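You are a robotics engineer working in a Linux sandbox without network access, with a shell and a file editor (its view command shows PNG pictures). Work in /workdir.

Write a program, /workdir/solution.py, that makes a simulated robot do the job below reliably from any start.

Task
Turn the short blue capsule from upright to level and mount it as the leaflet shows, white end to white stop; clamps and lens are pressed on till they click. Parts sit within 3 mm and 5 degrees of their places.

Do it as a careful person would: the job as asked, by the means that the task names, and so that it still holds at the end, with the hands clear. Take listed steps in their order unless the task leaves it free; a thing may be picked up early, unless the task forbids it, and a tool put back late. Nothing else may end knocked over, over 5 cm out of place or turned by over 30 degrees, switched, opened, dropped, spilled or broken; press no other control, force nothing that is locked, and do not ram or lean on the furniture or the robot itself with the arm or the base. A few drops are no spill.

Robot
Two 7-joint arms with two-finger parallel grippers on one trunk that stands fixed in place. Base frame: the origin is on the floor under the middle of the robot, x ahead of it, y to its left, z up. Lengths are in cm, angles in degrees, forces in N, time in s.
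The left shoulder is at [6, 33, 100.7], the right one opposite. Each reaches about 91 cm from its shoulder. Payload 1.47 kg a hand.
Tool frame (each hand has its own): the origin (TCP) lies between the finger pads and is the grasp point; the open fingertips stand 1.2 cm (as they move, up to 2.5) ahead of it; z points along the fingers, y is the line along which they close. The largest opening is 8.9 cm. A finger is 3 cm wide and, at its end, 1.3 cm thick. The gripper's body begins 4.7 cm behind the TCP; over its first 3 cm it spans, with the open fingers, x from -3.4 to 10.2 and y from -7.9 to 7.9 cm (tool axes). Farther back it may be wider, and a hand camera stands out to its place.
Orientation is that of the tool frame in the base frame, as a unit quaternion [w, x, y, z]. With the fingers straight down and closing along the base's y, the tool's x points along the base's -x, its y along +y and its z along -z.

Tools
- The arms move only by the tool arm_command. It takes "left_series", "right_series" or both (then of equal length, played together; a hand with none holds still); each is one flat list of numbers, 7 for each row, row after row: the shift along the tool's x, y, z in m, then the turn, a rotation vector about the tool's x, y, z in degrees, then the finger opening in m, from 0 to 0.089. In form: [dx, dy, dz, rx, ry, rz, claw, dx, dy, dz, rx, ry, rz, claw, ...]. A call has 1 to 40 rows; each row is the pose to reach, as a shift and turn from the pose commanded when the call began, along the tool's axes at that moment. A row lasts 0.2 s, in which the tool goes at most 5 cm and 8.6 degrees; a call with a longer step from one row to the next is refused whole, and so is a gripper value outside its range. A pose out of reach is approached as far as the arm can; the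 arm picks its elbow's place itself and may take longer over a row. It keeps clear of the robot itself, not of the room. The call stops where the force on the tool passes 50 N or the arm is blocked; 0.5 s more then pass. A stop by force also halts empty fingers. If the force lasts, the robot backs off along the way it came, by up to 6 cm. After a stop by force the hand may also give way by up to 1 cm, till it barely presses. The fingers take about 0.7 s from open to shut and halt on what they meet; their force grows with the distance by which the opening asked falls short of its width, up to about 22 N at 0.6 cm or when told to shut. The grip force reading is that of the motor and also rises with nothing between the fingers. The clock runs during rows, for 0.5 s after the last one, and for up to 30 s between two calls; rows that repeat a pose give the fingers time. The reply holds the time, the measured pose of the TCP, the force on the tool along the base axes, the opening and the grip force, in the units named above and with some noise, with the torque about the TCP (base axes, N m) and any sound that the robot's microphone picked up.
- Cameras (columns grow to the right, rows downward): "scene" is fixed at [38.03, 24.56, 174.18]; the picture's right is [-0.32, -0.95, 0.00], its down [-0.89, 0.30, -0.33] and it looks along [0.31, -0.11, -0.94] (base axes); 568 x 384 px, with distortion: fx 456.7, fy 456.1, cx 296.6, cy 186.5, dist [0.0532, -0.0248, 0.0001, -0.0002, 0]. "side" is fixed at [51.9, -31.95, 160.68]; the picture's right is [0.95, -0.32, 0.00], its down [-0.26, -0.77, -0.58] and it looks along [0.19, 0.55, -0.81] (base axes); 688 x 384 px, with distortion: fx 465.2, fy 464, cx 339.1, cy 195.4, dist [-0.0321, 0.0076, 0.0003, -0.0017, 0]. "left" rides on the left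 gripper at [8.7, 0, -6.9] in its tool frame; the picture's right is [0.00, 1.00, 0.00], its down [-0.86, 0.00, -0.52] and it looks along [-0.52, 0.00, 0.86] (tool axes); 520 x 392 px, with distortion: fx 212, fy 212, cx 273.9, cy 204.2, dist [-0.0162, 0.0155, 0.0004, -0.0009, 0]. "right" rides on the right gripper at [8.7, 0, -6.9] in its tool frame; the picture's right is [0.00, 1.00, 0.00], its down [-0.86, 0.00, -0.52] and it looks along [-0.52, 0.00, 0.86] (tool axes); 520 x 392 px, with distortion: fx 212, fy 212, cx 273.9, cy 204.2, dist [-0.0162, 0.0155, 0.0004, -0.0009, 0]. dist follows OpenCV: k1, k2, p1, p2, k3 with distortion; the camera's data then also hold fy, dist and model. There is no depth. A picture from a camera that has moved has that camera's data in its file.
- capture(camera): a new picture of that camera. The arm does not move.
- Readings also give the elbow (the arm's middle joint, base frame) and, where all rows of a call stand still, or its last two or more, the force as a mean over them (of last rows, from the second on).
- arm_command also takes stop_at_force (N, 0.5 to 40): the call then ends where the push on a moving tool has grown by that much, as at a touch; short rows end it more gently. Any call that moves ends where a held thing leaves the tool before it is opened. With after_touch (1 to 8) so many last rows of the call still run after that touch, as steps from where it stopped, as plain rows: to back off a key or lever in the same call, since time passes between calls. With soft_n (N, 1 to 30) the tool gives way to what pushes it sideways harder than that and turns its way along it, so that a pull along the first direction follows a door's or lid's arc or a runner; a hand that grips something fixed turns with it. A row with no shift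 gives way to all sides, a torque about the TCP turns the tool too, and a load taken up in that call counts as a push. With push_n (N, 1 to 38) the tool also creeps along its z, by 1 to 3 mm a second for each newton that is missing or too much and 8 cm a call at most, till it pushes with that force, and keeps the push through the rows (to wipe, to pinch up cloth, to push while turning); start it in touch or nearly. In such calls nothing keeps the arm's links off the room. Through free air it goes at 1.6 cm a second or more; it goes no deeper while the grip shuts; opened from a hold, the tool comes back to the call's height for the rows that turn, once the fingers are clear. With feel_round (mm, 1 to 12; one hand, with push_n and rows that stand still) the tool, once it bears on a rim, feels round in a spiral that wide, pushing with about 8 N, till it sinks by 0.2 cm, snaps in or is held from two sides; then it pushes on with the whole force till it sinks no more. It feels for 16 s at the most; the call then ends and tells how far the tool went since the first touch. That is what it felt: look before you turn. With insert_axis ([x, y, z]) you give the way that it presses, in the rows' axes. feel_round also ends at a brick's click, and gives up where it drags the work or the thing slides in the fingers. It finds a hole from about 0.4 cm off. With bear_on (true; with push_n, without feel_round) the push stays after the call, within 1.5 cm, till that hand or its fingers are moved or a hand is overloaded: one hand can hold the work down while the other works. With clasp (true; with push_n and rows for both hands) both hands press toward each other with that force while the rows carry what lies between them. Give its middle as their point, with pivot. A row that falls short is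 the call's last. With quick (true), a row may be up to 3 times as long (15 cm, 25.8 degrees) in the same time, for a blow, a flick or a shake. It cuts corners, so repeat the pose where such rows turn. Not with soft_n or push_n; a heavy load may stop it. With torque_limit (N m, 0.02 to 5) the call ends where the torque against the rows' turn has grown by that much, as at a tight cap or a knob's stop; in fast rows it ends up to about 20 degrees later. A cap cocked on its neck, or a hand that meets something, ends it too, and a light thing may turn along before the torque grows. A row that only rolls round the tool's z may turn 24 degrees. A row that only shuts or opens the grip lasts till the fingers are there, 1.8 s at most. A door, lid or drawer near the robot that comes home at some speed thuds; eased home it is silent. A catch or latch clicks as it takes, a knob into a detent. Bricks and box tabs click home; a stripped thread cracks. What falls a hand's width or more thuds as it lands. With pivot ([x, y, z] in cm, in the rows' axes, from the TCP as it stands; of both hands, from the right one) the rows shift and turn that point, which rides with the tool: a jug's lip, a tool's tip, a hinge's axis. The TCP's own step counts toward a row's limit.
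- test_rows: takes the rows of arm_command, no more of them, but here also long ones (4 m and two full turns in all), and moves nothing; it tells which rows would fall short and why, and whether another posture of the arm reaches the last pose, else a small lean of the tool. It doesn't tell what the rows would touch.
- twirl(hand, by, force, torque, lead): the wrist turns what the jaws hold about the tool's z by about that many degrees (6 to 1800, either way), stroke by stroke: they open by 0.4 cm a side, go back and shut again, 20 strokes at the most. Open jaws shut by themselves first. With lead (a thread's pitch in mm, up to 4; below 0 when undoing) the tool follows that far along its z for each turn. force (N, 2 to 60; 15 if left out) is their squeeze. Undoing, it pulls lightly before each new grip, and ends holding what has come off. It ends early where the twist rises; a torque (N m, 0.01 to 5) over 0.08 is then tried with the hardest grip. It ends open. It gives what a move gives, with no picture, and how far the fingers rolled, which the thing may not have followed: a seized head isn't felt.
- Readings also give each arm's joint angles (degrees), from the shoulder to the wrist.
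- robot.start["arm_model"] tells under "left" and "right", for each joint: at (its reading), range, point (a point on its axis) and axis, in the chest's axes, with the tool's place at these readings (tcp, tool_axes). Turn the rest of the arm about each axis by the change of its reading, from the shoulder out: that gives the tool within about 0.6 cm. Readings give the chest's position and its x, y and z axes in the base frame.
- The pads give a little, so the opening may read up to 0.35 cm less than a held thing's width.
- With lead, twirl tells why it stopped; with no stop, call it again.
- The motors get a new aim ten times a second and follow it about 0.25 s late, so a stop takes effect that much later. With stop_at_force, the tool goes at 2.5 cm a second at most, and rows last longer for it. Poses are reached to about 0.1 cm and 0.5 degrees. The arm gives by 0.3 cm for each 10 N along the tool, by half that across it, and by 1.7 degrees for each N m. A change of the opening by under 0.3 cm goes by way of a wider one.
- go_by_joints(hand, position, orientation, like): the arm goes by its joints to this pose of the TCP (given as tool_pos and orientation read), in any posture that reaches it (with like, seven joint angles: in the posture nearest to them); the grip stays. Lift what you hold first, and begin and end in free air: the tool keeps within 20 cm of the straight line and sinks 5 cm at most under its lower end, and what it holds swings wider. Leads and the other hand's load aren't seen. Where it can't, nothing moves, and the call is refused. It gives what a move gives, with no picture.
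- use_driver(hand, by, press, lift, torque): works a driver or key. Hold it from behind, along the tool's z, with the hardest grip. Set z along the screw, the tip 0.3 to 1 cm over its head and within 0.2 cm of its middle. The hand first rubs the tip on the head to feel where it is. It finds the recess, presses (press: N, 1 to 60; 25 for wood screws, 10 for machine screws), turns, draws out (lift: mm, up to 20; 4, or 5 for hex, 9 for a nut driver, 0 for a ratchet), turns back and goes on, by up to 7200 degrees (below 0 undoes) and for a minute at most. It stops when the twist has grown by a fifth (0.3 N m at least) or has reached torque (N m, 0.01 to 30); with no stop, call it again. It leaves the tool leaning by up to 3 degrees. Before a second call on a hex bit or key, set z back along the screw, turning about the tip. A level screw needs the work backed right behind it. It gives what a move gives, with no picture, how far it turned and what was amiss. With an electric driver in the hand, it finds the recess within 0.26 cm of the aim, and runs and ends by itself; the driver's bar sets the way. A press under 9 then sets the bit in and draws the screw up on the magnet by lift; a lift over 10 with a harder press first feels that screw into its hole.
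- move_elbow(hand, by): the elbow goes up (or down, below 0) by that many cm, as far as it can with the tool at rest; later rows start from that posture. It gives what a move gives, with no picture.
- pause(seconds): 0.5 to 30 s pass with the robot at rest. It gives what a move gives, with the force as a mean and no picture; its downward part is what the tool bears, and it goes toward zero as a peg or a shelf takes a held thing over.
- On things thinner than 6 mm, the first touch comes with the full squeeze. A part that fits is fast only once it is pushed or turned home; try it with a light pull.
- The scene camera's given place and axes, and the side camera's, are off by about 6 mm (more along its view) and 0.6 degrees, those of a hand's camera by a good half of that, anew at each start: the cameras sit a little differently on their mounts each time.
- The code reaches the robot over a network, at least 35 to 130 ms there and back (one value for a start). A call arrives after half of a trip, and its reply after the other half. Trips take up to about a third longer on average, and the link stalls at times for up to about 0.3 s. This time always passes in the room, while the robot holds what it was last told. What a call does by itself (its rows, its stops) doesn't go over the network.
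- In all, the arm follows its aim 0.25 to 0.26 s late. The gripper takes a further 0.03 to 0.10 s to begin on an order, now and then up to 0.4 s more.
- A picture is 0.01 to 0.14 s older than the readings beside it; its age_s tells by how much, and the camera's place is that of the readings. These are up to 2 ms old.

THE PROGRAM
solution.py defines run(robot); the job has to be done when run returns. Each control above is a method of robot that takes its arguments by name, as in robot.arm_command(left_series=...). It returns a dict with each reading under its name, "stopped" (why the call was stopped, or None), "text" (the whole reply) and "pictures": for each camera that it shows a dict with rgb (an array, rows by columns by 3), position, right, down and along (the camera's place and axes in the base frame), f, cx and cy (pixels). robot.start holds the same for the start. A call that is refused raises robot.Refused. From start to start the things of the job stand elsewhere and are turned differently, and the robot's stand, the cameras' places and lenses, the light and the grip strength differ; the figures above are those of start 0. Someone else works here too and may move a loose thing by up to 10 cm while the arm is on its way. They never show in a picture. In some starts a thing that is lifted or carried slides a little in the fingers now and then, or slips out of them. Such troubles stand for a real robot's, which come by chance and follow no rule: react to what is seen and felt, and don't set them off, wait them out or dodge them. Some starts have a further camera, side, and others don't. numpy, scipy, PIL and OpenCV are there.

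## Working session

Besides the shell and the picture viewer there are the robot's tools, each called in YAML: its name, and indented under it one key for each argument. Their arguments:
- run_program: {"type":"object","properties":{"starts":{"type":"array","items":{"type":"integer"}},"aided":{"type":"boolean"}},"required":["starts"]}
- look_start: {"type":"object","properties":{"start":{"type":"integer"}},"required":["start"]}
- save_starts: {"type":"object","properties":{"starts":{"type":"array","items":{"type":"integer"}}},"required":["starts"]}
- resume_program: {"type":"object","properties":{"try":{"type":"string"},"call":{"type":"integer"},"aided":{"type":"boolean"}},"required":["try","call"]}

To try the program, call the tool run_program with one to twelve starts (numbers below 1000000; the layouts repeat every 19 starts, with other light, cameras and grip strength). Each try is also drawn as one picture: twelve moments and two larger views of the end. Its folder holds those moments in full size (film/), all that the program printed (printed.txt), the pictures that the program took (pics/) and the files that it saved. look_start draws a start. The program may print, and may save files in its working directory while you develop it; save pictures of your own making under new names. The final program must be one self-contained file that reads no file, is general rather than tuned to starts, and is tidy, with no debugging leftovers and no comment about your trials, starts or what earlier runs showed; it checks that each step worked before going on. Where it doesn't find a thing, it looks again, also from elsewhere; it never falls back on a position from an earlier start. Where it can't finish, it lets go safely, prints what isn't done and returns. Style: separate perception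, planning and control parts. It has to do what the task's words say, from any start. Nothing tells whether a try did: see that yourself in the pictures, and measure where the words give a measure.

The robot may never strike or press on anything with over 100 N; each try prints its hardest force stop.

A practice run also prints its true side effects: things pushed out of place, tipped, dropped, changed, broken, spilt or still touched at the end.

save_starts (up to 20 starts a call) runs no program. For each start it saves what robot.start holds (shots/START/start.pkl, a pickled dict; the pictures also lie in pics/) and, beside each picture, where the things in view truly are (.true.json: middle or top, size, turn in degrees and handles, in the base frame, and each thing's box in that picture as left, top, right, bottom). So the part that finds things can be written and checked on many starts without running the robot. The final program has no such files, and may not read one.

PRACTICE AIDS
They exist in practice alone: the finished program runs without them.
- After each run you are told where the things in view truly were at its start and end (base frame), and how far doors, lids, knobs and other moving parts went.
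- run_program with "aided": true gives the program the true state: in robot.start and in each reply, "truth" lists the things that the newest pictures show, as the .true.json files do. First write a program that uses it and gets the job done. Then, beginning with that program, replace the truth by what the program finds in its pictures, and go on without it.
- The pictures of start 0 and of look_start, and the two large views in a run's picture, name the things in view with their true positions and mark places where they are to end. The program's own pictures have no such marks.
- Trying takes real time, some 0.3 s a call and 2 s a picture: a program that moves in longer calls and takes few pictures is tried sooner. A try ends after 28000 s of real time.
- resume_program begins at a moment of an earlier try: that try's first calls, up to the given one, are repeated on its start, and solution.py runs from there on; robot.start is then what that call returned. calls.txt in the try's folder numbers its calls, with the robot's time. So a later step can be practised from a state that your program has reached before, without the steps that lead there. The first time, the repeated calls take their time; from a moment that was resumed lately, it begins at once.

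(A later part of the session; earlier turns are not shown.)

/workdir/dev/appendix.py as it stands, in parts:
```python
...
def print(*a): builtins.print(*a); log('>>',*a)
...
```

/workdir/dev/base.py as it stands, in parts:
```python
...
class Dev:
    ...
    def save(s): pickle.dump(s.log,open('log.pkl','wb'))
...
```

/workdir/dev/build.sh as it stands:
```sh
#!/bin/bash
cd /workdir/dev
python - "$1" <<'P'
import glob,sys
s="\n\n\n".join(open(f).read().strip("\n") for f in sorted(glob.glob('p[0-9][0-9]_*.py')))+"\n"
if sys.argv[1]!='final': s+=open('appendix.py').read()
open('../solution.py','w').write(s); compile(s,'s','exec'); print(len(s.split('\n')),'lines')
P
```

```bash
cd /workdir/dev; cat p20_view.py p40_arm.py
```

```text
# ======================================================================
# Perception: one picture
# ======================================================================

class View:
    """One picture with its camera model; pose is that of the camera in the base frame."""

    def __init__(self, picture):
        axes = np.array([picture["right"], picture["down"], picture["along"]], float).T
        self.pose = pose(picture["position"], Rotation.from_matrix(axes).as_matrix())
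        self.focal = np.array([picture["f"], picture.get("fy", picture["f"])], np.float32)
        self.centre = np.array([picture["cx"], picture["cy"]], np.float32)
        self.lens = [float(k) for k in picture.get("dist", [0] * 5)]
        self.rgb = np.asarray(picture["rgb"])[..., :3].astype(np.float32)
        self.size = np.array(self.rgb.shape[1::-1])
        self.arms = np.zeros((0, 4))    # balls that cover the robot
        self.tool = None                # the pose of the tool that the camera rides on
        self.own = []                   # (shape, pose) of that hand's fingers, palm and load

    @property
    def eye(self):
        return self.pose[:3, 3]

    def project(self, points):
        """Pixels of points given in the camera's frame."""
        x, y = (points[..., k] / np.maximum(points[..., 2], 0.01) for k in (0, 1))
        k1, k2, p1, p2, k3 = self.lens
        r2 = np.minimum(x * x + y * y, 3.0)
        radial = 1 + r2 * (k1 + r2 * (k2 + r2 * k3))
        u = x * radial + 2 * p1 * x * y + p2 * (r2 + 2 * x * x)
        v = y * radial + 2 * p2 * x * y + p1 * (r2 + 2 * y * y)
        return np.stack([u, v], -1) * self.focal + self.centre

    def pixels(self, points):
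        return self.project(apply(inverse(self.pose), points))

    def inside(self, pixels, border=3):
        return ((pixels > border) & (pixels < self.size - 1 - border)).all(-1)

    def at(self, image, pixels):
        """The image's values at these pixels; its border stands for all beyond it."""
        columns, rows = (np.clip(pixels[..., k] + 0.5, 0, int(self.size[k]) - 1).astype(np.int32)
                         for k in (0, 1))
        return image[rows, columns]

    def covered_by(self, solid, p):
        """The (rows, columns) of the pixels that show a solid or border on it, and its depths."""
        mask, p = np.zeros(self.rgb.shape[:2], np.uint8), inverse(self.pose) @ p
        corners = apply(p, solid.corners)
        ahead = corners[corners[:, 2] > 0.5]
        if len(ahead) > 2:
            outline = cv2.convexHull(self.project(ahead).astype(np.int32))
            cv2.fillConvexPoly(mask, outline, 1)
            cv2.polylines(mask, [outline], True, 1, 5)
        rays = np.c_[(np.c_[columns, rows] - self.centre) / self.focal, np.ones(len(rows))]
        depths = solid.entries(inverse(p)[:3, 3], rays @ p[:3, :3])
        return (rows, columns), np.minimum(depths, corners[:, 2].max())

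    def uncovered(self, things=(), look=None, load=True):
        """A mask: for each pixel, the depth out to which it tells of a thing that is sought.

        That is 0 where the robot shows, or one of the given (shape, pose) pairs. But with the
        look of what is sought, their pieces of other colours only hide what lies behind them.
        """
        mask = np.zeros(self.rgb.shape[:2], np.float32)
        mask[1:-1, 1:-1] = 1e3
        centres = apply(inverse(self.pose), self.arms[:, :3])
        for centre, radius in zip(centres, self.arms[:, 3]):
            if centre[2] > 2 * radius:
                spot = np.clip(self.project(centre), -5e3, 5e3).astype(int).tolist()
                cv2.circle(mask, spot, int(radius * self.focal[0] / centre[2]), 0, -1)
        pieces = [(True, solid, p) for shape, p in self.own[:2 + load] for solid in shape.solids]
        pieces += [(look is None or solid.look in (look, PLAIN), solid, p) for shape, p in things
                   for solid in shape.solids if solid.look != PLAIN or shape is LEAFLET.shape]
        for misleads, solid, p in sorted(pieces, key=lambda piece: piece[0]):
            pixels, depths = self.covered_by(solid, p)
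            mask[pixels] = np.where(depths < mask[pixels], depths * (not misleads), mask[pixels])
        return mask

    def sees(self, mask, points):
        """The pixels of points in the camera's frame, and whether the mask lets them show."""
        pixels = self.project(points)
        return pixels, self.at(mask, pixels) > np.maximum(points[..., 2] - 0.5, 0)

    def evidence(self, look):
        """Where a thing of that look may show; a stud, label or clamp may lie over blue."""
        image = cv2.blur(self.colours[look], (3, 3))
        return self.closed(image, 3) if look == BLUE else image

    def closed(self, image, width):
        """The image with its low spots filled, up to about this width on the bench."""
        size = int(width * self.focal[0] / max(self.eye[2] - BENCH, 15)) | 1
        return cv2.morphologyEx(image, cv2.MORPH_CLOSE, np.ones((size, size)))

    def bench_colour(self):
        spots = self.pixels(grid(np.arange(53, 84, 1.5), np.arange(-45, 46, 1.5), [BENCH]))
        spots = spots[self.at(self.uncovered(), spots) > 0]
        samples = self.at(self.rgb, spots) if len(spots) > 20 else self.rgb.reshape(-1, 3)
        return np.median(samples, axis=0) + 1

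    def colours(self):
        """For each look, how much each pixel has it, from 0 to 1."""
        red, green, blue = np.moveaxis(self.rgb / self.bench_colour, 2, 0)
        level = (red + green + blue) / 3
        bluish = ramp((blue - np.maximum(red, green)) / (blue + 0.15), 0.12, 0.28)
        orange = ramp((red - blue) / (red + 0.15), 0.33, 0.5)
        orange *= ramp(red / (green + 0.01), 1.1, 1.25)
        ground = self.closed(cv2.blur(level, (3, 3)), 6)
        dark = ramp(level / (np.clip(ground, 0.55, 1.25)), 0.75, 0.55) * (1 - bluish) * (1 - orange)
        return {PLAIN: 1 - np.maximum.reduce([dark, bluish, orange]), DARK: dark, BLUE: bluish,
                ORANGE: orange}

    def channels(self):
        """For each look, a picture that is low inside things of that look.

        Lenses blur in linear light, so edges are located there.
        """
        red, green, blue = np.moveaxis((self.rgb / self.bench_colour) ** 2.2 * 0.6, 2, 0)
        grey = (red + green + blue) / 3
        return {PLAIN: grey, DARK: grey, BLUE: (red + green - blue) / 2, ORANGE: blue - red / 2}

    def find_edges(self, pixels, normals, looks, reach):
        """Search along each outward normal; gives the offset of the edge and its contrast."""
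        steps = np.arange(-reach - 1.5, reach + 1.51, 0.5)
        tangents = normals[:, ::-1] * [1, -1]
        spots = (pixels[:, None, None] + steps[None, :, None, None] * normals[:, None, None]
                 + np.array([-1.0, 0, 1])[None, None, :, None] * tangents[:, None, None])
        spots = np.moveaxis(spots, -1, 0)[::-1]

        def sample(look, rows):
            image = self.channels[look]
            return ndimage.map_coordinates(image, spots[:, rows], order=1, mode="nearest").mean(2)

        level = sample(PLAIN, slice(None))
        profiles = level.copy()
        for look in (BLUE, ORANGE):
            profiles[looks == look] = sample(look, looks == look)
        slope = ndimage.gaussian_filter1d(profiles, 1.3, axis=1, order=1, mode="nearest") * 2
        slope = np.where((looks == PLAIN)[:, None], np.abs(slope), slope)
        contrast = slope / (ndimage.gaussian_filter1d(level, 2, axis=1, mode="nearest") + 0.04)
        peaks = np.zeros(slope.shape, bool)
        peaks[:, 2:-2] = (slope[:, 2:-2] > slope[:, 1:-3]) & (slope[:, 2:-2] >= slope[:, 3:-1])
        merit = np.sqrt(np.clip(contrast - 0.025, 0, 0.6)) * np.exp(-(steps / reach) ** 2) * peaks
        best = np.clip(merit.argmax(1), 1, len(steps) - 2)
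        rows = np.arange(len(pixels))
        before, at, after = (slope[rows, best + k] for k in (-1, 0, 1))
        fine = np.clip((after - before) / np.maximum(2 * (2 * at - before - after), 1e-9), -1, 1)
        return steps[best] + fine * 0.5, np.where(merit.max(1) > 0, contrast[rows, best], 0.0)


def likeness(view, mask, shape, poses):
    """How well the picture's colours match the shape at each pose: 1 fully, 0 not at all."""
    poses = (inverse(view.pose) @ poses).astype(np.float32)
    axes, origins = poses[:, :3, :3], poses[:, None, :3, 3]
    x, y, z = (-(origins @ axes)[:, 0] - shape.centre).T
    sights = np.round(np.c_[np.arctan2(y, x) * 5, np.arctan2(z, np.hypot(x, y)) * 5,
                            np.log(x * x + y * y + z * z)]).astype(int)
    codes = sights @ (10000, 100, 1)
    total, share = np.zeros(len(poses)), np.zeros(len(poses))
    for code in np.unique(codes):
        rows = np.flatnonzero(codes == code)
        azimuth, elevation, remoteness = sights[rows[0]]
        for look, points in shape.probes(azimuth / 5, elevation / 5, np.exp(remoteness / 2)):
            spots, seen = view.sees(mask, points @ axes[rows].swapaxes(1, 2) + origins[rows])
            values = view.at(view.colours[shape.look if look is None else look], spots)
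            part = seen.mean(1)
            mean = (values * seen).mean(1) / np.maximum(part, 1e-6)
            if look == shape.look:
                total[rows] += mean
                share[rows] = part
            elif look is None:
                total[rows] -= np.where(part > 0.2, mean, 0.5)
            else:
                total[rows] += 0.2 * (mean - (1 if look == PLAIN else 0.3)) * part
    return total * ramp(share, 0.15, 0.6)


def joint_likeness(sights, shape, poses):
    """The mean likeness over (view, mask) pairs."""
    return np.mean([likeness(view, mask, shape, poses) for view, mask in sights], 0)


def polish(rate, shape, poses, spread, keep=6, rounds=4):
    """The (score, pose) that is rated best near the best of these poses of a shape.

    Poses are varied along and about the base axes by the six spreads, less and less.
    """
    if not len(poses):
        return 0.0, None
    chance = np.random.default_rng(0)
    for k in range(rounds + 1):
        scores = rate(poses)
        best = poses[np.argsort(-scores)[:keep]]
        starts = np.repeat(best, 40, axis=0)
        nudges = from_twist(chance.normal(size=(len(starts), 6)) * spread * 0.75 ** k)
        middles = starts[:, :3] @ np.r_[shape.centre, 1]
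        poses = np.r_[best, about(middles, nudges) @ starts]
    return scores.max(), best[0]


def search_bench(view, mask, shape, rests, area):
    """The best (likeness, pose) of a shape that rests on the bench with its anchor in the area."""
    step = 0.8 if shape.look == BLUE else 0.6
    evidence, poses = view.evidence(shape.look) * (mask > 0), []
    plane = np.stack(np.meshgrid(*(np.arange(*span, step) for span in area), BENCH), -1)
    for rest in rests:
        anchor = apply(rest, shape.anchor)
        spots = plane[view.at(evidence, view.pixels(plane + anchor * (0, 0, 1))) > 0.4]
        poses.append(pose(spots - anchor * (1, 1, 0)) @ rest)
    rate = functools.partial(likeness, view, mask, shape)
    return polish(rate, shape, np.concatenate(poses), (0.3, 0.3, 0, 0, 0, 5), keep=12)


def search_space(sights, shape, place, others):
    """The best (likeness, pose) of a shape that may lie anyhow near a place, from several views.

    Poses are drawn at random; those are tried that keep best within the space that shows the
    shape's colour from all sides. It can't reach into the bench or the other (shape, pose) pairs.
    """
    step, size = 0.4, np.array([80, 80, 48])
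    corner = np.r_[place[:2] - step * size[:2] / 2, BENCH - step]
    cells = corner + step * (np.moveaxis(np.indices(size), 0, -1) + 0.5)
    taken = np.any([cells[..., 2] < BENCH]
                   + [other.contains(apply(inverse(p), cells)) for other, p in others], 0)
    votes = []
    for view, mask in sights:
        pixels, seen = view.sees(mask, apply(inverse(view.pose), cells))
        votes.append(np.where(seen, view.at(view.evidence(shape.look), pixels), 0.5))
    filled = np.pad((np.min(votes, 0) * np.max(votes, 0))[1:-1, 1:-1, 1:-1], 1) - 2 * taken
    anchors, chance = cells[filled > 0.4], np.random.default_rng(0)
    under_skin = shape.skin - 0.2 * shape.skin_normals
    core = chance.permutation(under_skin[shape.skin_looks == shape.look])

    def share(volume, points, poses):
        spots = points @ poses[:, :3, :3].swapaxes(1, 2) + poses[:, None, :3, 3]
        return volume[tuple(np.clip(((spots - corner) / step).astype(int), 0, size - 1).T)].mean(0)

    def rate(poses):
        return joint_likeness(sights, shape, poses) - 3 * share(taken, core[:150], poses)

    poses = np.zeros((0, 4, 4))
    for _ in range(20 if len(anchors) else 0):
        axes = Rotation.from_quat(chance.normal(size=(30000, 4))).as_matrix()
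        drawn = pose(chance.choice(anchors, len(axes)), axes) @ pose(-shape.anchor)
        poses = np.r_[poses, drawn[np.argsort(-share(filled, core[:24], drawn))[:150]]]
    return polish(rate, shape, poses, (0.4, 0.4, 0.4, 7, 7, 7), 50, 7)


def white_contrast(view, mask, shape, p):
    """How much lighter the shape's white mark shows than the same spot at its other end.

    This is the logarithm of their ratio, and 0 where they don't both show.
    """
    mark, normals = shape.solids[0].surface(0.2)
    levels = []
    for end in (p, p @ turn("z", 180)):
        eye = apply(inverse(end), view.eye)
        facing = (normals * unit(eye - mark)).sum(1) * ~shape.hides(mark, eye, -0.02)
        shown = facing > 0.6 * np.sort(facing)[-30]
        spots = view.pixels(apply(end, mark[shown]))
        spots = spots[view.at(mask, spots) > 0]
        if len(spots) < 10:
            return 0.0
        levels.append(np.percentile(view.at(view.rgb, spots)[:, :2].mean(1), 35) + 1)
    return np.log(levels[0] / levels[1])


def find_leaflet(view):
    """The best (score, pose) of a printed sheet that is lighter than what lies round it."""
    level, mask = cv2.blur(view.rgb.mean(2), (3, 3)) + 1, view.uncovered()
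    printed = cv2.dilate(view.colours[BLUE], np.ones((9, 9))) * (mask > 0)
    along, up = np.arange(-19, 20, 1.9), np.arange(3, 29, 3.5)
    inside, outside = (
        np.r_[grid(along, [0], [inset]), grid((inset - 21, 21 - inset), [0], up),
              grid(along[::4], [0], [30.5 - inset])] for inset in (1.1, -1.3))
    face = grid(np.arange(-16, 18, 4), [0], np.arange(4, 27, 4))
    spots = grid(np.arange(70, 110, 1.0), np.arange(-45, 46, 1.5), [BENCH])

    def pixels(points, yaw):
        return view.pixels(spots[:, None] + apply(turn("z", yaw) @ LEAFLET.stand, points))

    spots = spots[view.at(printed, pixels(face, -90)).mean(1) > 0.05]
    best = (0.0, None)
    for yaw in LEAFLET.yaws if len(spots) else ():
        inner, outer = pixels(inside, yaw), pixels(outside, yaw)
        lighter = ramp(view.at(level, inner) / view.at(level, outer), 1.04, 1.2)
        scores = np.where(view.at(mask, inner) * view.at(mask, outer) > 0, lighter, 0.25).mean(1)
        scores *= ramp(view.at(printed, pixels(face, yaw)).mean(1), 0, 0.12)
        if scores.max() > best[0]:
            best = (scores.max(), pose(spots[scores.argmax()]) @ turn("z", yaw) @ LEAFLET.stand)
    return best


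class Tracer:
    """Matches the edges of a shape to those of one picture, but where blockers hide them."""

    def __init__(self, view, shape, blockers=(), outline_only=False):
        self.view, self.shape = view, shape
        self.blockers, self.outline_only = blockers, outline_only
        self.chosen = self.outward = self.looks = self.main = self.borne_out = None

    def choose(self, p):
        """Pick the edge points that show with the shape at pose p."""
        view, shape, eye = self.view, self.shape, apply(inverse(p), self.view.eye)
        shown, outline = shape.edges_from(eye)
        points, outward = shape.points[shown], shape.outward(shown, eye)
        free = outline & ~shape.behind(points + 0.12 * outward, eye)
        keep = view.inside(view.pixels(apply(p, points))) & (free | (not self.outline_only))
        for other, q in self.blockers:
            keep &= ~other.hides(apply(inverse(q) @ p, points), apply(inverse(q), view.eye), 0.12)
        looks = shape.edge_looks[shown]
        self.chosen, self.outward = shown[keep], outward[keep]
        self.looks = np.where(outline & (free | (looks != DARK)), looks, PLAIN)[keep]
        self.main = (outline & (looks != PLAIN))[keep]

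    def match(self, p, nudged, reach):
        """For each point: how each nudged pose shifts it, how far off its edge is, its weight."""
        view, points = self.view, self.shape.points[self.chosen]
        pixels = view.pixels(apply(p, points))
        along = view.pixels(apply(p, points + 0.01 * self.shape.tangents[self.chosen])) - pixels
        away = view.pixels(apply(p, points + 0.01 * self.outward)) - pixels
        normals = unit(along)[:, ::-1] * [1, -1]
        normals *= np.where((normals * away).sum(1, keepdims=True) < 0, -1, 1)
        offsets, contrast = view.find_edges(pixels, normals, self.looks, reach)
        self.borne_out = ((np.abs(offsets) < 1.0) & (contrast > 0.05))[self.main]
        shifts = [((view.pixels(apply(q, points)) - pixels) * normals).sum(1) for q in nudged]
        weights = ramp(contrast, 0, 0.15) / (1 + (3 * offsets / reach) ** 2) / reach
        return np.transpose(shifts), offsets, weights


def fit_edges(tracers, start, frame, spread, reach):
    """Move a shape from start till its edges lie on those of one picture or several.

    It moves along and about the axes of frame, by about as much as the six spreads allow.
    Reach is how many pixels its edges may be off at first. Gives the pose, and the share
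    of its edges that the pictures bear out.
    """
    local, twist, stiffness = inverse(frame) @ start, np.zeros(6), 1 / np.square(spread)
    reaches = [r for r in (12, 10, 8, 7, 6, 5, 4, 3) if r <= reach] + [2.5, 2, 1.5, 1.5]
    for k, reach in enumerate(reaches):
        p, *nudged = frame @ from_twist(twist + np.eye(7, 6, -1) * 1e-3) @ local
        for tracer in tracers if k % 2 == 0 else ():
            tracer.choose(p)
        tracers = [tracer for tracer in tracers if len(tracer.chosen) >= 12]
        if not tracers:
            return start, 0.0
        matches = [tracer.match(p, nudged, reach) for tracer in tracers]
        shifts, offsets, weights = (np.concatenate(column) for column in zip(*matches))
        slopes = shifts.T * 1e3
        twist += np.linalg.solve((slopes * weights) @ slopes.T + np.diag(stiffness),
                                 slopes @ (weights * offsets) - stiffness * twist)
    borne_out = np.concatenate([tracer.borne_out for tracer in tracers])
    return frame @ from_twist(twist) @ local, borne_out.sum() / max(len(borne_out), 12)
# ======================================================================
# Planning: the arm
# ======================================================================

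class Arm:
    """The kinematics of one arm, from the shoulder out: z, y, z, y, z, y, z joints."""

    UPPER = np.array([5.25, 0, 29.3])
    FORE = np.array([-7.75, 0, 34.25])
    WRIST = np.array([-7.6, 0, 24.68])
    FLANGE = np.diag([-1.0, -1, 1])

    def __init__(self, hand, start):
        model = start.get("arm_model", {}).get(hand)
        self.side = 1 if hand == "left" else -1
        self.signs = np.array([-self.side, 1] * 3 + [-self.side])
        self.shoulder = np.array([6.0, 33.0 * self.side, 100.7])
        self.limits = np.array([(-175, 175), (-116, 118), (-175, 175), (-3, 181), (-175, 175),
                                (-95, 178), (-175, 175)], float)
        if model:
            self.shoulder = np.add(start["chest position"], model["point"][1])
            self.limits = np.array(model["range"], float)

    def frames(self, joints):
        """Elbow, wrist, forearm axes, tool position and tool axes, for rows of joint angles."""
        q = np.radians(np.asarray(joints, float) * self.signs)
        r = [rotations(axis, q[..., k]) for k, axis in enumerate("zyzyzyz")]
        upper = r[0] @ r[1] @ r[2]
        fore = upper @ r[3]
        hand = fore @ r[4] @ r[5]
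        elbow = self.shoulder + upper @ self.UPPER
        wrist = elbow + fore @ self.FORE
        return elbow, wrist, fore, wrist + hand @ self.WRIST, hand @ r[6] @ self.FLANGE

    def tool(self, joints):
        return pose(*self.frames(joints)[3:])

    def balls(self, joints):
        """Balls (x, y, z, radius) round the upper arm and the forearm, for rows of angles."""
        elbow, wrist, fore = self.frames(joints)[:3]
        bend = elbow + fore @ (self.FORE * (1, 0, 0))
        centres = ([self.shoulder + (elbow - self.shoulder) * k for k in (0.3, 0.65, 1)]
                   + [bend + (wrist - bend) * k + fore[..., 1] * bulge * self.side
                      for k, bulge in zip(np.linspace(0, 1, 6), (0, 0, 4, 7, 6, 2))])
        centres = np.stack(centres, -2)
        radii = np.broadcast_to([7.5, 7.5, 8, 7, 6.5, 6.5, 6, 6, 7], centres.shape[:-1])
        return np.concatenate([centres, radii[..., None]], -1)

    def postures(self, tool):
        """Joint angles that put the tool at this pose, for steps of the last joint's angle."""
        q7 = np.radians(np.arange(-174, 175, 2.0))
        hand = tool[:3, :3] @ self.FLANGE @ rotations("z", -q7)
        span = tool[:3, 3] - hand @ self.WRIST - self.shoulder
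        a, b = np.linalg.norm(self.UPPER), np.linalg.norm(self.FORE)
        bend = ((span ** 2).sum(1) - a * a - b * b) / (2 * a * b)
        q7, hand, span, bend = (v[np.abs(bend) < 1] for v in (q7, hand, span, bend))
        q4 = np.arctan2(*self.UPPER[::2]) - np.arctan2(*self.FORE[::2]) + np.arccos(bend)
        in_fore = rotations("y", -q4) @ self.UPPER + self.FORE
        in_hand = np.einsum("nji,nj->ni", hand, span)
        slope = in_fore[:, 2] / np.hypot(in_hand[:, 0], in_hand[:, 2])
        q7, hand, q4, in_fore, in_hand, slope = (
            v[np.abs(slope) < 1] for v in (q7, hand, q4, in_fore, in_hand, slope))
        found = []
        for branch in BOTH:
            q6 = branch * np.arccos(slope) - np.arctan2(in_hand[:, 0], in_hand[:, 2])
            turned = np.einsum("nij,nj->ni", rotations("y", q6), in_hand)
            q5 = np.arctan2(in_fore[:, 1], in_fore[:, 0]) - np.arctan2(turned[:, 1], turned[:, 0])
            upper = hand @ rotations("y", -q6) @ rotations("z", -q5) @ rotations("y", -q4)
            for s in BOTH:
                q1 = np.arctan2(s * upper[:, 1, 2], s * upper[:, 0, 2])
                q2 = s * np.arccos(np.clip(upper[:, 2, 2], -1, 1))
                q3 = np.arctan2(s * upper[:, 2, 1], -s * upper[:, 2, 0])
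                found.append(np.stack([q1, q2, q3, q4, q5, q6, q7], 1))
        joints = (np.degrees(np.concatenate(found)) * self.signs + 180) % 360 - 180
        return joints[self.slack(joints).min(1) > 4]

    def track(self, joints, tool, rounds=4):
        """Rows of postures, changed as little as a nearby tool pose needs; and their misses."""
        nudges = np.r_[np.zeros((1, 7)), np.eye(7) * 0.01]
        for _ in range(rounds):
            position, axes = self.frames(joints[:, None] + nudges)[3:]
            twist = np.cross(axes, tool[:3, :3], axis=-2).sum(-1) * 15
            errors = np.concatenate([tool[:3, 3] - position, twist], -1)
            slopes = (errors[:, :1] - errors[:, 1:]) / 0.01
            steps = np.linalg.solve(slopes.swapaxes(1, 2) @ slopes + np.eye(6) * 1e-3,
                                    errors[:, 0, :, None])
            joints = joints + np.clip(slopes @ steps, -15, 15)[..., 0]
        return joints, np.linalg.norm(errors[:, 0], axis=1)

    def slack(self, joints):
        return np.minimum(joints - self.limits[:, 0], self.limits[:, 1] - joints)

    def strain(self, joints):
        """How awkward postures are: near a limit, stretched out, twisted or bent back."""
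        return ((ramp(self.slack(joints), 25, 0) ** 2).sum(-1) * 2
                + ramp(joints[..., 3], 65, 30) ** 2 * 5 + ramp(joints[..., 5], -50, -80) * 2
                + (joints[..., 2] / 45) ** 2 + (joints[..., 4] / 130) ** 2)
```

```bash
cd /workdir/dev; cp p[0-9]*.py bak5/; ./build.sh final; cd ..; awk 'length>100' solution.py | wc -l; grep -nE "open\(|pickle|truth|DEV|TODO|print\(" solution.py; python -m pyflakes solution.py 2>&1 | head; tail -5 solution.py; md5sum solution.py
```

```text
2371 lines
0
2332:            print(f"Trouble: {trouble}.")
2364:            print("Done: capsule, both clamps and lens are mounted.")
2366:            print("Not mounted:", ", ".join(part.kind.name for part in self.bench.loose()))
python3.13: No module named pyflakes
            print("Not mounted:", ", ".join(part.kind.name for part in self.bench.loose()))


def run(robot):
    Job(robot).run()
b2a60118dc0328064fef1ce17192f9d0  solution.py
```

run_program:
  starts: [400,401,402,403,404,405,406,407,408,409,410,411]
  aided: false

```text
start 400: the program ran to its end; ended at 299 s after 170 calls; force stops 0; side effects: none; picture: runs/038_start400/film.png
truly, at the start (base frame, cm): capsule bracket middle [69.3, -12.3, 76.6], turned 156.0 degrees; short blue capsule middle [71.8, -38.5, 82.5], turned 174.0 degrees; black strap clamp middle [64.6, 20.5, 77.5], turned -126.0 degrees; black strap clamp middle [64.8, 5.7, 77.5], turned -111.0 degrees; orange lens middle [75.3, 18.4, 75.1], turned 23.0 degrees
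truly, at the end (base frame, cm): capsule bracket middle [69.5, -12.2, 76.6], turned 156.0 degrees; short blue capsule middle [69.5, -12.1, 78.5], turned 156.0 degrees; black strap clamp middle [65.3, -10.3, 78.4], turned -24.0 degrees; black strap clamp middle [73.7, -14.0, 78.4], turned 156.0 degrees; orange lens middle [69.5, -12.1, 81.5], turned 12.0 degrees
Done: capsule, both clamps and lens are mounted.

start 401: the program ran to its end; ended at 315 s after 181 calls; force stops 0; side effects: none; picture: runs/038_start401/film.png
truly, at the start (base frame, cm): capsule bracket middle [63.2, 2.2, 76.6], turned 81.0 degrees; short blue capsule middle [61.8, -14.0, 82.5], turned -166.0 degrees; black strap clamp middle [62.7, 36.5, 77.5], turned -85.0 degrees; black strap clamp middle [56.4, 29.6, 77.5], turned -95.0 degrees; orange lens middle [60.6, 21.7, 75.1], turned -4.0 degrees
truly, at the end (base frame, cm): capsule bracket middle [63.1, 1.8, 76.6], turned 80.0 degrees; short blue capsule middle [63.1, 1.9, 78.5], turned 80.0 degrees; black strap clamp middle [63.9, 6.4, 78.4], turned -100.0 degrees; black strap clamp middle [62.3, -2.7, 78.4], turned -100.0 degrees; orange lens middle [63.1, 1.9, 81.5], turned -64.0 degrees
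Done: capsule, both clamps and lens are mounted.

start 402: the program ran to its end; ended at 562 s after 303 calls; force stops 0; side effects: none; picture: runs/038_start402/film.png
truly, at the start (base frame, cm): capsule bracket middle [71.6, -10.0, 76.6], turned 31.0 degrees; short blue capsule middle [55.1, -27.5, 82.5], turned 178.0 degrees; black strap clamp middle [67.7, 31.4, 77.5], turned -112.0 degrees; black strap clamp middle [62.0, 15.3, 77.5], turned -49.0 degrees; orange lens middle [71.7, 4.1, 75.1], turned -178.0 degrees
truly, at the end (base frame, cm): capsule bracket middle [72.0, -9.7, 76.6], turned 32.0 degrees; short blue capsule middle [72.0, -9.7, 78.5], turned 32.0 degrees; black strap clamp middle [75.9, -7.3, 78.4], turned 32.0 degrees; black strap clamp middle [68.1, -12.1, 78.4], turned -148.0 degrees; orange lens middle [72.0, -9.7, 81.5], turned -158.0 degrees
Trouble: the capsule can't be put there as it is held.
Trouble: the capsule slipped out of the fingers.
Trouble: the capsule is not where the grasp was planned.
Done: capsule, both clamps and lens are mounted.

start 403: the program ran to its end; ended at 511 s after 279 calls; force stops 0; side effects: none; picture: runs/038_start403/film.png
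truly, at the start (base frame, cm): capsule bracket middle [67.5, -8.0, 76.6], turned -101.0 degrees; short blue capsule middle [62.5, -39.1, 82.5], turned -168.0 degrees; black strap clamp middle [64.5, 18.0, 77.5], turned -117.0 degrees; black strap clamp middle [67.4, 6.4, 77.5], turned -97.0 degrees; orange lens middle [67.4, 25.2, 75.1], turned 38.0 degrees
truly, at the end (base frame, cm): capsule bracket middle [67.6, -7.9, 76.6], turned -101.0 degrees; short blue capsule middle [67.6, -7.8, 78.5], turned -101.0 degrees; black strap clamp middle [66.7, -12.4, 78.4], turned -101.0 degrees; black strap clamp middle [68.5, -3.3, 78.4], turned -101.0 degrees; orange lens middle [67.6, -7.8, 81.5], turned 25.0 degrees
Trouble: the capsule can't be put there as it is held.
Trouble: the capsule slipped out of the fingers.
Done: capsule, both clamps and lens are mounted.

start 404: the program ran to its end; ended at 295 s after 172 calls; force stops 0; side effects: none; picture: runs/038_start404/film.png
truly, at the start (base frame, cm): capsule bracket middle [61.0, -2.2, 76.6], turned -99.0 degrees; short blue capsule middle [70.4, -23.1, 82.5], turned -159.0 degrees; black strap clamp middle [74.4, 27.5, 77.5], turned -71.0 degrees; black strap clamp middle [66.2, 16.3, 77.5], turned -62.0 degrees; orange lens middle [73.7, -7.0, 75.1], turned 7.0 degrees
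truly, at the end (base frame, cm): capsule bracket middle [61.1, -2.4, 76.6], turned -99.0 degrees; short blue capsule middle [61.1, -2.5, 78.5], turned -99.0 degrees; black strap clamp middle [60.3, -6.9, 78.4], turned -99.0 degrees; black strap clamp middle [61.8, 2.2, 78.4], turned 81.0 degrees; orange lens middle [61.1, -2.5, 81.5], turned 47.0 degrees
Done: capsule, both clamps and lens are mounted.

start 405: the program ran to its end; ended at 568 s after 310 calls; force stops 0; side effects: none; picture: runs/038_start405/film.png
truly, at the start (base frame, cm): capsule bracket middle [69.3, -3.4, 76.6], turned 71.0 degrees; short blue capsule middle [75.9, -22.7, 82.5], turned -170.0 degrees; black strap clamp middle [58.3, 28.0, 77.5], turned -122.0 degrees; black strap clamp middle [73.6, 19.1, 77.5], turned -78.0 degrees; orange lens middle [69.4, 34.3, 75.1], turned 104.0 degrees
truly, at the end (base frame, cm): capsule bracket middle [69.3, -3.4, 76.6], turned 71.0 degrees; short blue capsule middle [69.3, -3.5, 78.5], turned 71.0 degrees; black strap clamp middle [70.8, 0.9, 78.4], turned -109.0 degrees; black strap clamp middle [67.8, -7.8, 78.4], turned -109.0 degrees; orange lens middle [69.3, -3.5, 81.5], turned 83.0 degrees
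Trouble: the lens slipped out of the fingers.
Done: capsule, both clamps and lens are mounted.

start 406: the program ran to its end; ended at 313 s after 186 calls; force stops 0; side effects: none; picture: runs/038_start406/film.png
truly, at the start (base frame, cm): capsule bracket middle [68.5, 2.1, 76.6], turned -85.0 degrees; short blue capsule middle [62.4, -23.1, 82.5], turned -162.0 degrees; black strap clamp middle [59.2, 31.8, 77.5], turned -105.0 degrees; black strap clamp middle [65.9, 17.2, 77.5], turned -87.0 degrees; orange lens middle [55.0, -7.6, 75.1], turned -177.0 degrees
truly, at the end (base frame, cm): capsule bracket middle [68.7, 2.2, 76.6], turned -85.0 degrees; short blue capsule middle [68.7, 2.2, 78.5], turned -85.0 degrees; black strap clamp middle [68.3, 6.8, 78.4], turned 95.0 degrees; black strap clamp middle [69.1, -2.4, 78.4], turned 95.0 degrees; orange lens middle [68.7, 2.2, 81.5], turned 156.0 degrees
Done: capsule, both clamps and lens are mounted.

start 407: the program ran to its end; ended at 685 s after 351 calls; force stops 0; side effects: none; picture: runs/038_start407/film.png
truly, at the start (base frame, cm): capsule bracket middle [73.7, -14.5, 76.6], turned 170.0 degrees; short blue capsule middle [74.1, -33.8, 82.5], turned 159.0 degrees; black strap clamp middle [71.8, 27.2, 77.5], turned -61.0 degrees; black strap clamp middle [79.8, 3.3, 77.5], turned -69.0 degrees; orange lens middle [74.7, 12.7, 75.1], turned -70.0 degrees
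truly, at the end (base frame, cm): capsule bracket middle [73.8, -14.6, 76.6], turned 170.0 degrees; short blue capsule middle [73.9, -14.5, 78.5], turned 170.0 degrees; black strap clamp middle [69.3, -13.7, 78.4], turned -10.0 degrees; black strap clamp middle [78.3, -15.4, 78.4], turned -10.0 degrees; orange lens middle [73.9, -14.5, 81.5], turned -75.0 degrees
Trouble: the capsule is no longer where it was.
Trouble: the capsule does not show from close by.
Trouble: the capsule is not where the grasp was planned.
Done: capsule, both clamps and lens are mounted.

start 408: the program ran to its end; ended at 591 s after 319 calls; force stops 0; side effects: none; picture: runs/038_start408/film.png
truly, at the start (base frame, cm): capsule bracket middle [73.0, -11.8, 76.6], turned 27.0 degrees; short blue capsule middle [62.2, -27.2, 82.5], turned -159.0 degrees; black strap clamp middle [68.6, 26.3, 77.5], turned -81.0 degrees; black strap clamp middle [60.9, 17.3, 77.5], turned -55.0 degrees; orange lens middle [68.4, 3.3, 75.1], turned 84.0 degrees; leaflet middle [99.4, -18.9, 87.3], turned -98.0 degrees
truly, at the end (base frame, cm): capsule bracket middle [73.1, -11.6, 76.6], turned 27.0 degrees; short blue capsule middle [73.1, -11.7, 78.5], turned 27.0 degrees; black strap clamp middle [69.0, -13.7, 78.4], turned 27.0 degrees; black strap clamp middle [77.2, -9.6, 78.4], turned -153.0 degrees; orange lens middle [73.1, -11.7, 81.5], turned 65.0 degrees
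Trouble: the clamp is no longer where it was.
Done: capsule, both clamps and lens are mounted.

start 409: the program ran to its end; ended at 477 s after 254 calls; force stops 0; side effects: none; picture: runs/038_start409/film.png
truly, at the start (base frame, cm): capsule bracket middle [67.8, -7.5, 76.6], turned 45.0 degrees; short blue capsule middle [61.2, -23.5, 82.5], turned 178.0 degrees; black strap clamp middle [72.8, 26.7, 77.5], turned -125.0 degrees; black strap clamp middle [62.2, 24.6, 77.5], turned -69.0 degrees; orange lens middle [69.8, 11.4, 75.1], turned -91.0 degrees
truly, at the end (base frame, cm): capsule bracket middle [67.9, -7.3, 76.6], turned 45.0 degrees; short blue capsule middle [67.9, -7.3, 78.5], turned 45.0 degrees; black strap clamp middle [64.6, -10.5, 78.4], turned 45.0 degrees; black strap clamp middle [71.1, -4.0, 78.4], turned -135.0 degrees; orange lens middle [67.9, -7.3, 81.5], turned -110.0 degrees
Done: capsule, both clamps and lens are mounted.

start 410: the program ran to its end; ended at 409 s after 207 calls; force stops 0; side effects: none; picture: runs/038_start410/film.png
truly, at the start (base frame, cm): capsule bracket middle [68.6, 14.5, 76.6], turned -17.0 degrees; short blue capsule middle [73.2, -23.6, 82.5], turned 142.0 degrees; black strap clamp middle [64.8, 32.0, 77.5], turned -103.0 degrees; black strap clamp middle [62.0, 26.7, 77.5], turned -71.0 degrees; orange lens middle [79.1, -0.6, 75.1], turned -2.0 degrees
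truly, at the end (base frame, cm): capsule bracket middle [68.6, 14.6, 76.6], turned -17.0 degrees; short blue capsule middle [68.6, 14.6, 78.5], turned -17.0 degrees; black strap clamp middle [64.2, 15.9, 78.4], turned -17.0 degrees; black strap clamp middle [73.0, 13.3, 78.4], turned 163.0 degrees; orange lens middle [68.6, 14.6, 81.5], turned 7.0 degrees
Done: capsule, both clamps and lens are mounted.

start 411: the program ran to its end; ended at 516 s after 269 calls; force stops 0; side effects: none; picture: runs/038_start411/film.png
truly, at the start (base frame, cm): capsule bracket middle [72.7, -16.3, 76.6], turned -49.0 degrees; short blue capsule middle [55.6, -24.0, 82.5], turned 157.0 degrees; black strap clamp middle [61.9, 22.6, 77.5], turned -71.0 degrees; black strap clamp middle [55.5, -2.5, 77.5], turned -52.0 degrees; orange lens middle [63.3, 1.2, 75.1], turned -49.0 degrees
truly, at the end (base frame, cm): capsule bracket middle [72.8, -16.6, 76.6], turned -49.0 degrees; short blue capsule middle [72.8, -16.6, 78.5], turned -49.0 degrees; black strap clamp middle [75.8, -20.1, 78.4], turned 131.0 degrees; black strap clamp middle [69.7, -13.2, 78.4], turned 131.0 degrees; orange lens middle [72.8, -16.6, 81.5], turned -101.0 degrees
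Trouble: the capsule slipped out of the fingers.
Done: capsule, both clamps and lens are mounted.
```

```bash
cd /workdir/runs; ls 038_start407; cat 038_start407/printed.txt | cut -c1-300; grep -ciE "thud|crack" 038_start4*/calls.txt
```

```text
calls.txt
film
film.png
pics
printed.txt
solution.py
Trouble: the capsule is no longer where it was.
Trouble: the capsule does not show from close by.
Trouble: the capsule is not where the grasp was planned.
Done: capsule, both clamps and lens are mounted.
038_start400/calls.txt:0
038_start401/calls.txt:0
038_start402/calls.txt:0
038_start403/calls.txt:0
038_start404/calls.txt:0
038_start405/calls.txt:0
038_start406/calls.txt:0
038_start407/calls.txt:0
038_start408/calls.txt:0
038_start409/calls.txt:0
038_start410/calls.txt:0
038_start411/calls.txt:0
```

View /workdir/runs/038_start407/film.png

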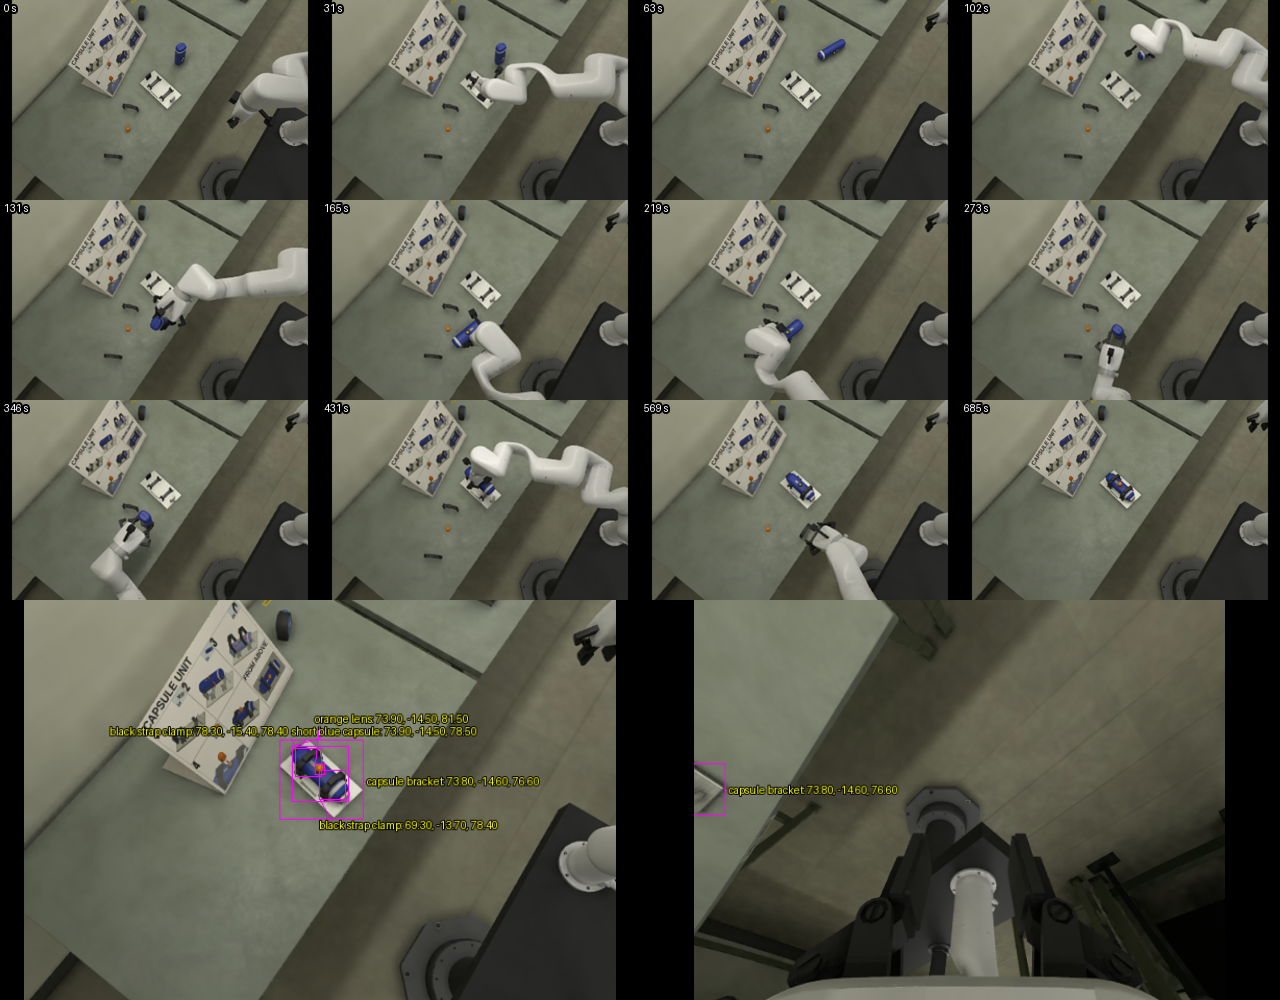

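```bash
cd /workdir/runs/038_start407; sed -n 10,34p calls.txt | tr '\n' ';'; ls pics | grep png | head -40 | tr '\n' ' '; ls film
```

```text
10 30.1 s go_by_joints;11 31.4 s arm_command;12 31.5 s capture;13 37.4 s go_by_joints;14 38.6 s go_by_joints;15 40.0 s go_by_joints;16 41.2 s arm_command;17 41.2 s capture;18 46.4 s go_by_joints;19 47.9 s go_by_joints;20 48.7 s arm_command;21 49.9 s arm_command;22 49.9 s capture;23 53.9 s arm_command;24 54.0 s capture;25 57.6 s arm_command;26 59.3 s go_by_joints;27 60.8 s go_by_joints;28 63.1 s go_by_joints;29 63.1 s capture;30 63.2 s capture;31 69.7 s go_by_joints;32 71.6 s go_by_joints;33 72.8 s arm_command;34 72.8 s capture;000_left.png 000_right.png 000_scene.png 000_side.png 007_scene.png 008_side.png 014_right.png 021_right.png 027_right.png 030_right.png 036_scene.png 037_side.png 042_right.png 046_right.png 051_right.png 056_right.png 058_right.png 061_right.png 067_right.png 071_right.png 077_right.png 091_left.png 094_left.png 099_left.png 103_scene.png 104_side.png 109_left.png 114_left.png 118_left.png 123_left.png 125_left.png 132_left.png 134_left.png 136_left.png 142_left.png 144_left.png 151_left.png 163_left.png 167_left.png 171_left.png 00_0s.png
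01_31s.png
02_63s.png
03_102s.png
04_131s.png
05_165s.png
06_219s.png
07_273s.png
08_346s.png
09_431s.png
10_569s.png
11_685s.png
```

```bash
cd /workdir/runs/038_start407/pics; python -c "
from PIL import Image
import json
fs=('021_right','027_right','030_right','036_scene','077_right','091_left')
ims=[Image.open(f+'.png').convert('RGB') for f in fs]
W=Image.new('RGB',(1710,790))
for k,i in enumerate(ims): W.paste(i,((k%3)*570,(k//3)*395))
W.save('/workdir/m1.png')
for f in fs[:3]:
    j=json.load(open(f+'.json')); print(f,j['position'],j['along'],j['down'])
"
```

```text
021_right [56.35, -41.01, 101.61] [0.7799, 0.3573, -0.5139] [0.4668, 0.2151, 0.8578]
027_right [59.09, -27.66, 95.62] [0.9215, -0.388, 0.0161] [-0.0155, 0.0045, 0.9998]
030_right [59.45, -27.69, 91.03] [0.921, -0.3894, 0.0174] [-0.0168, 0.005, 0.9998]
```

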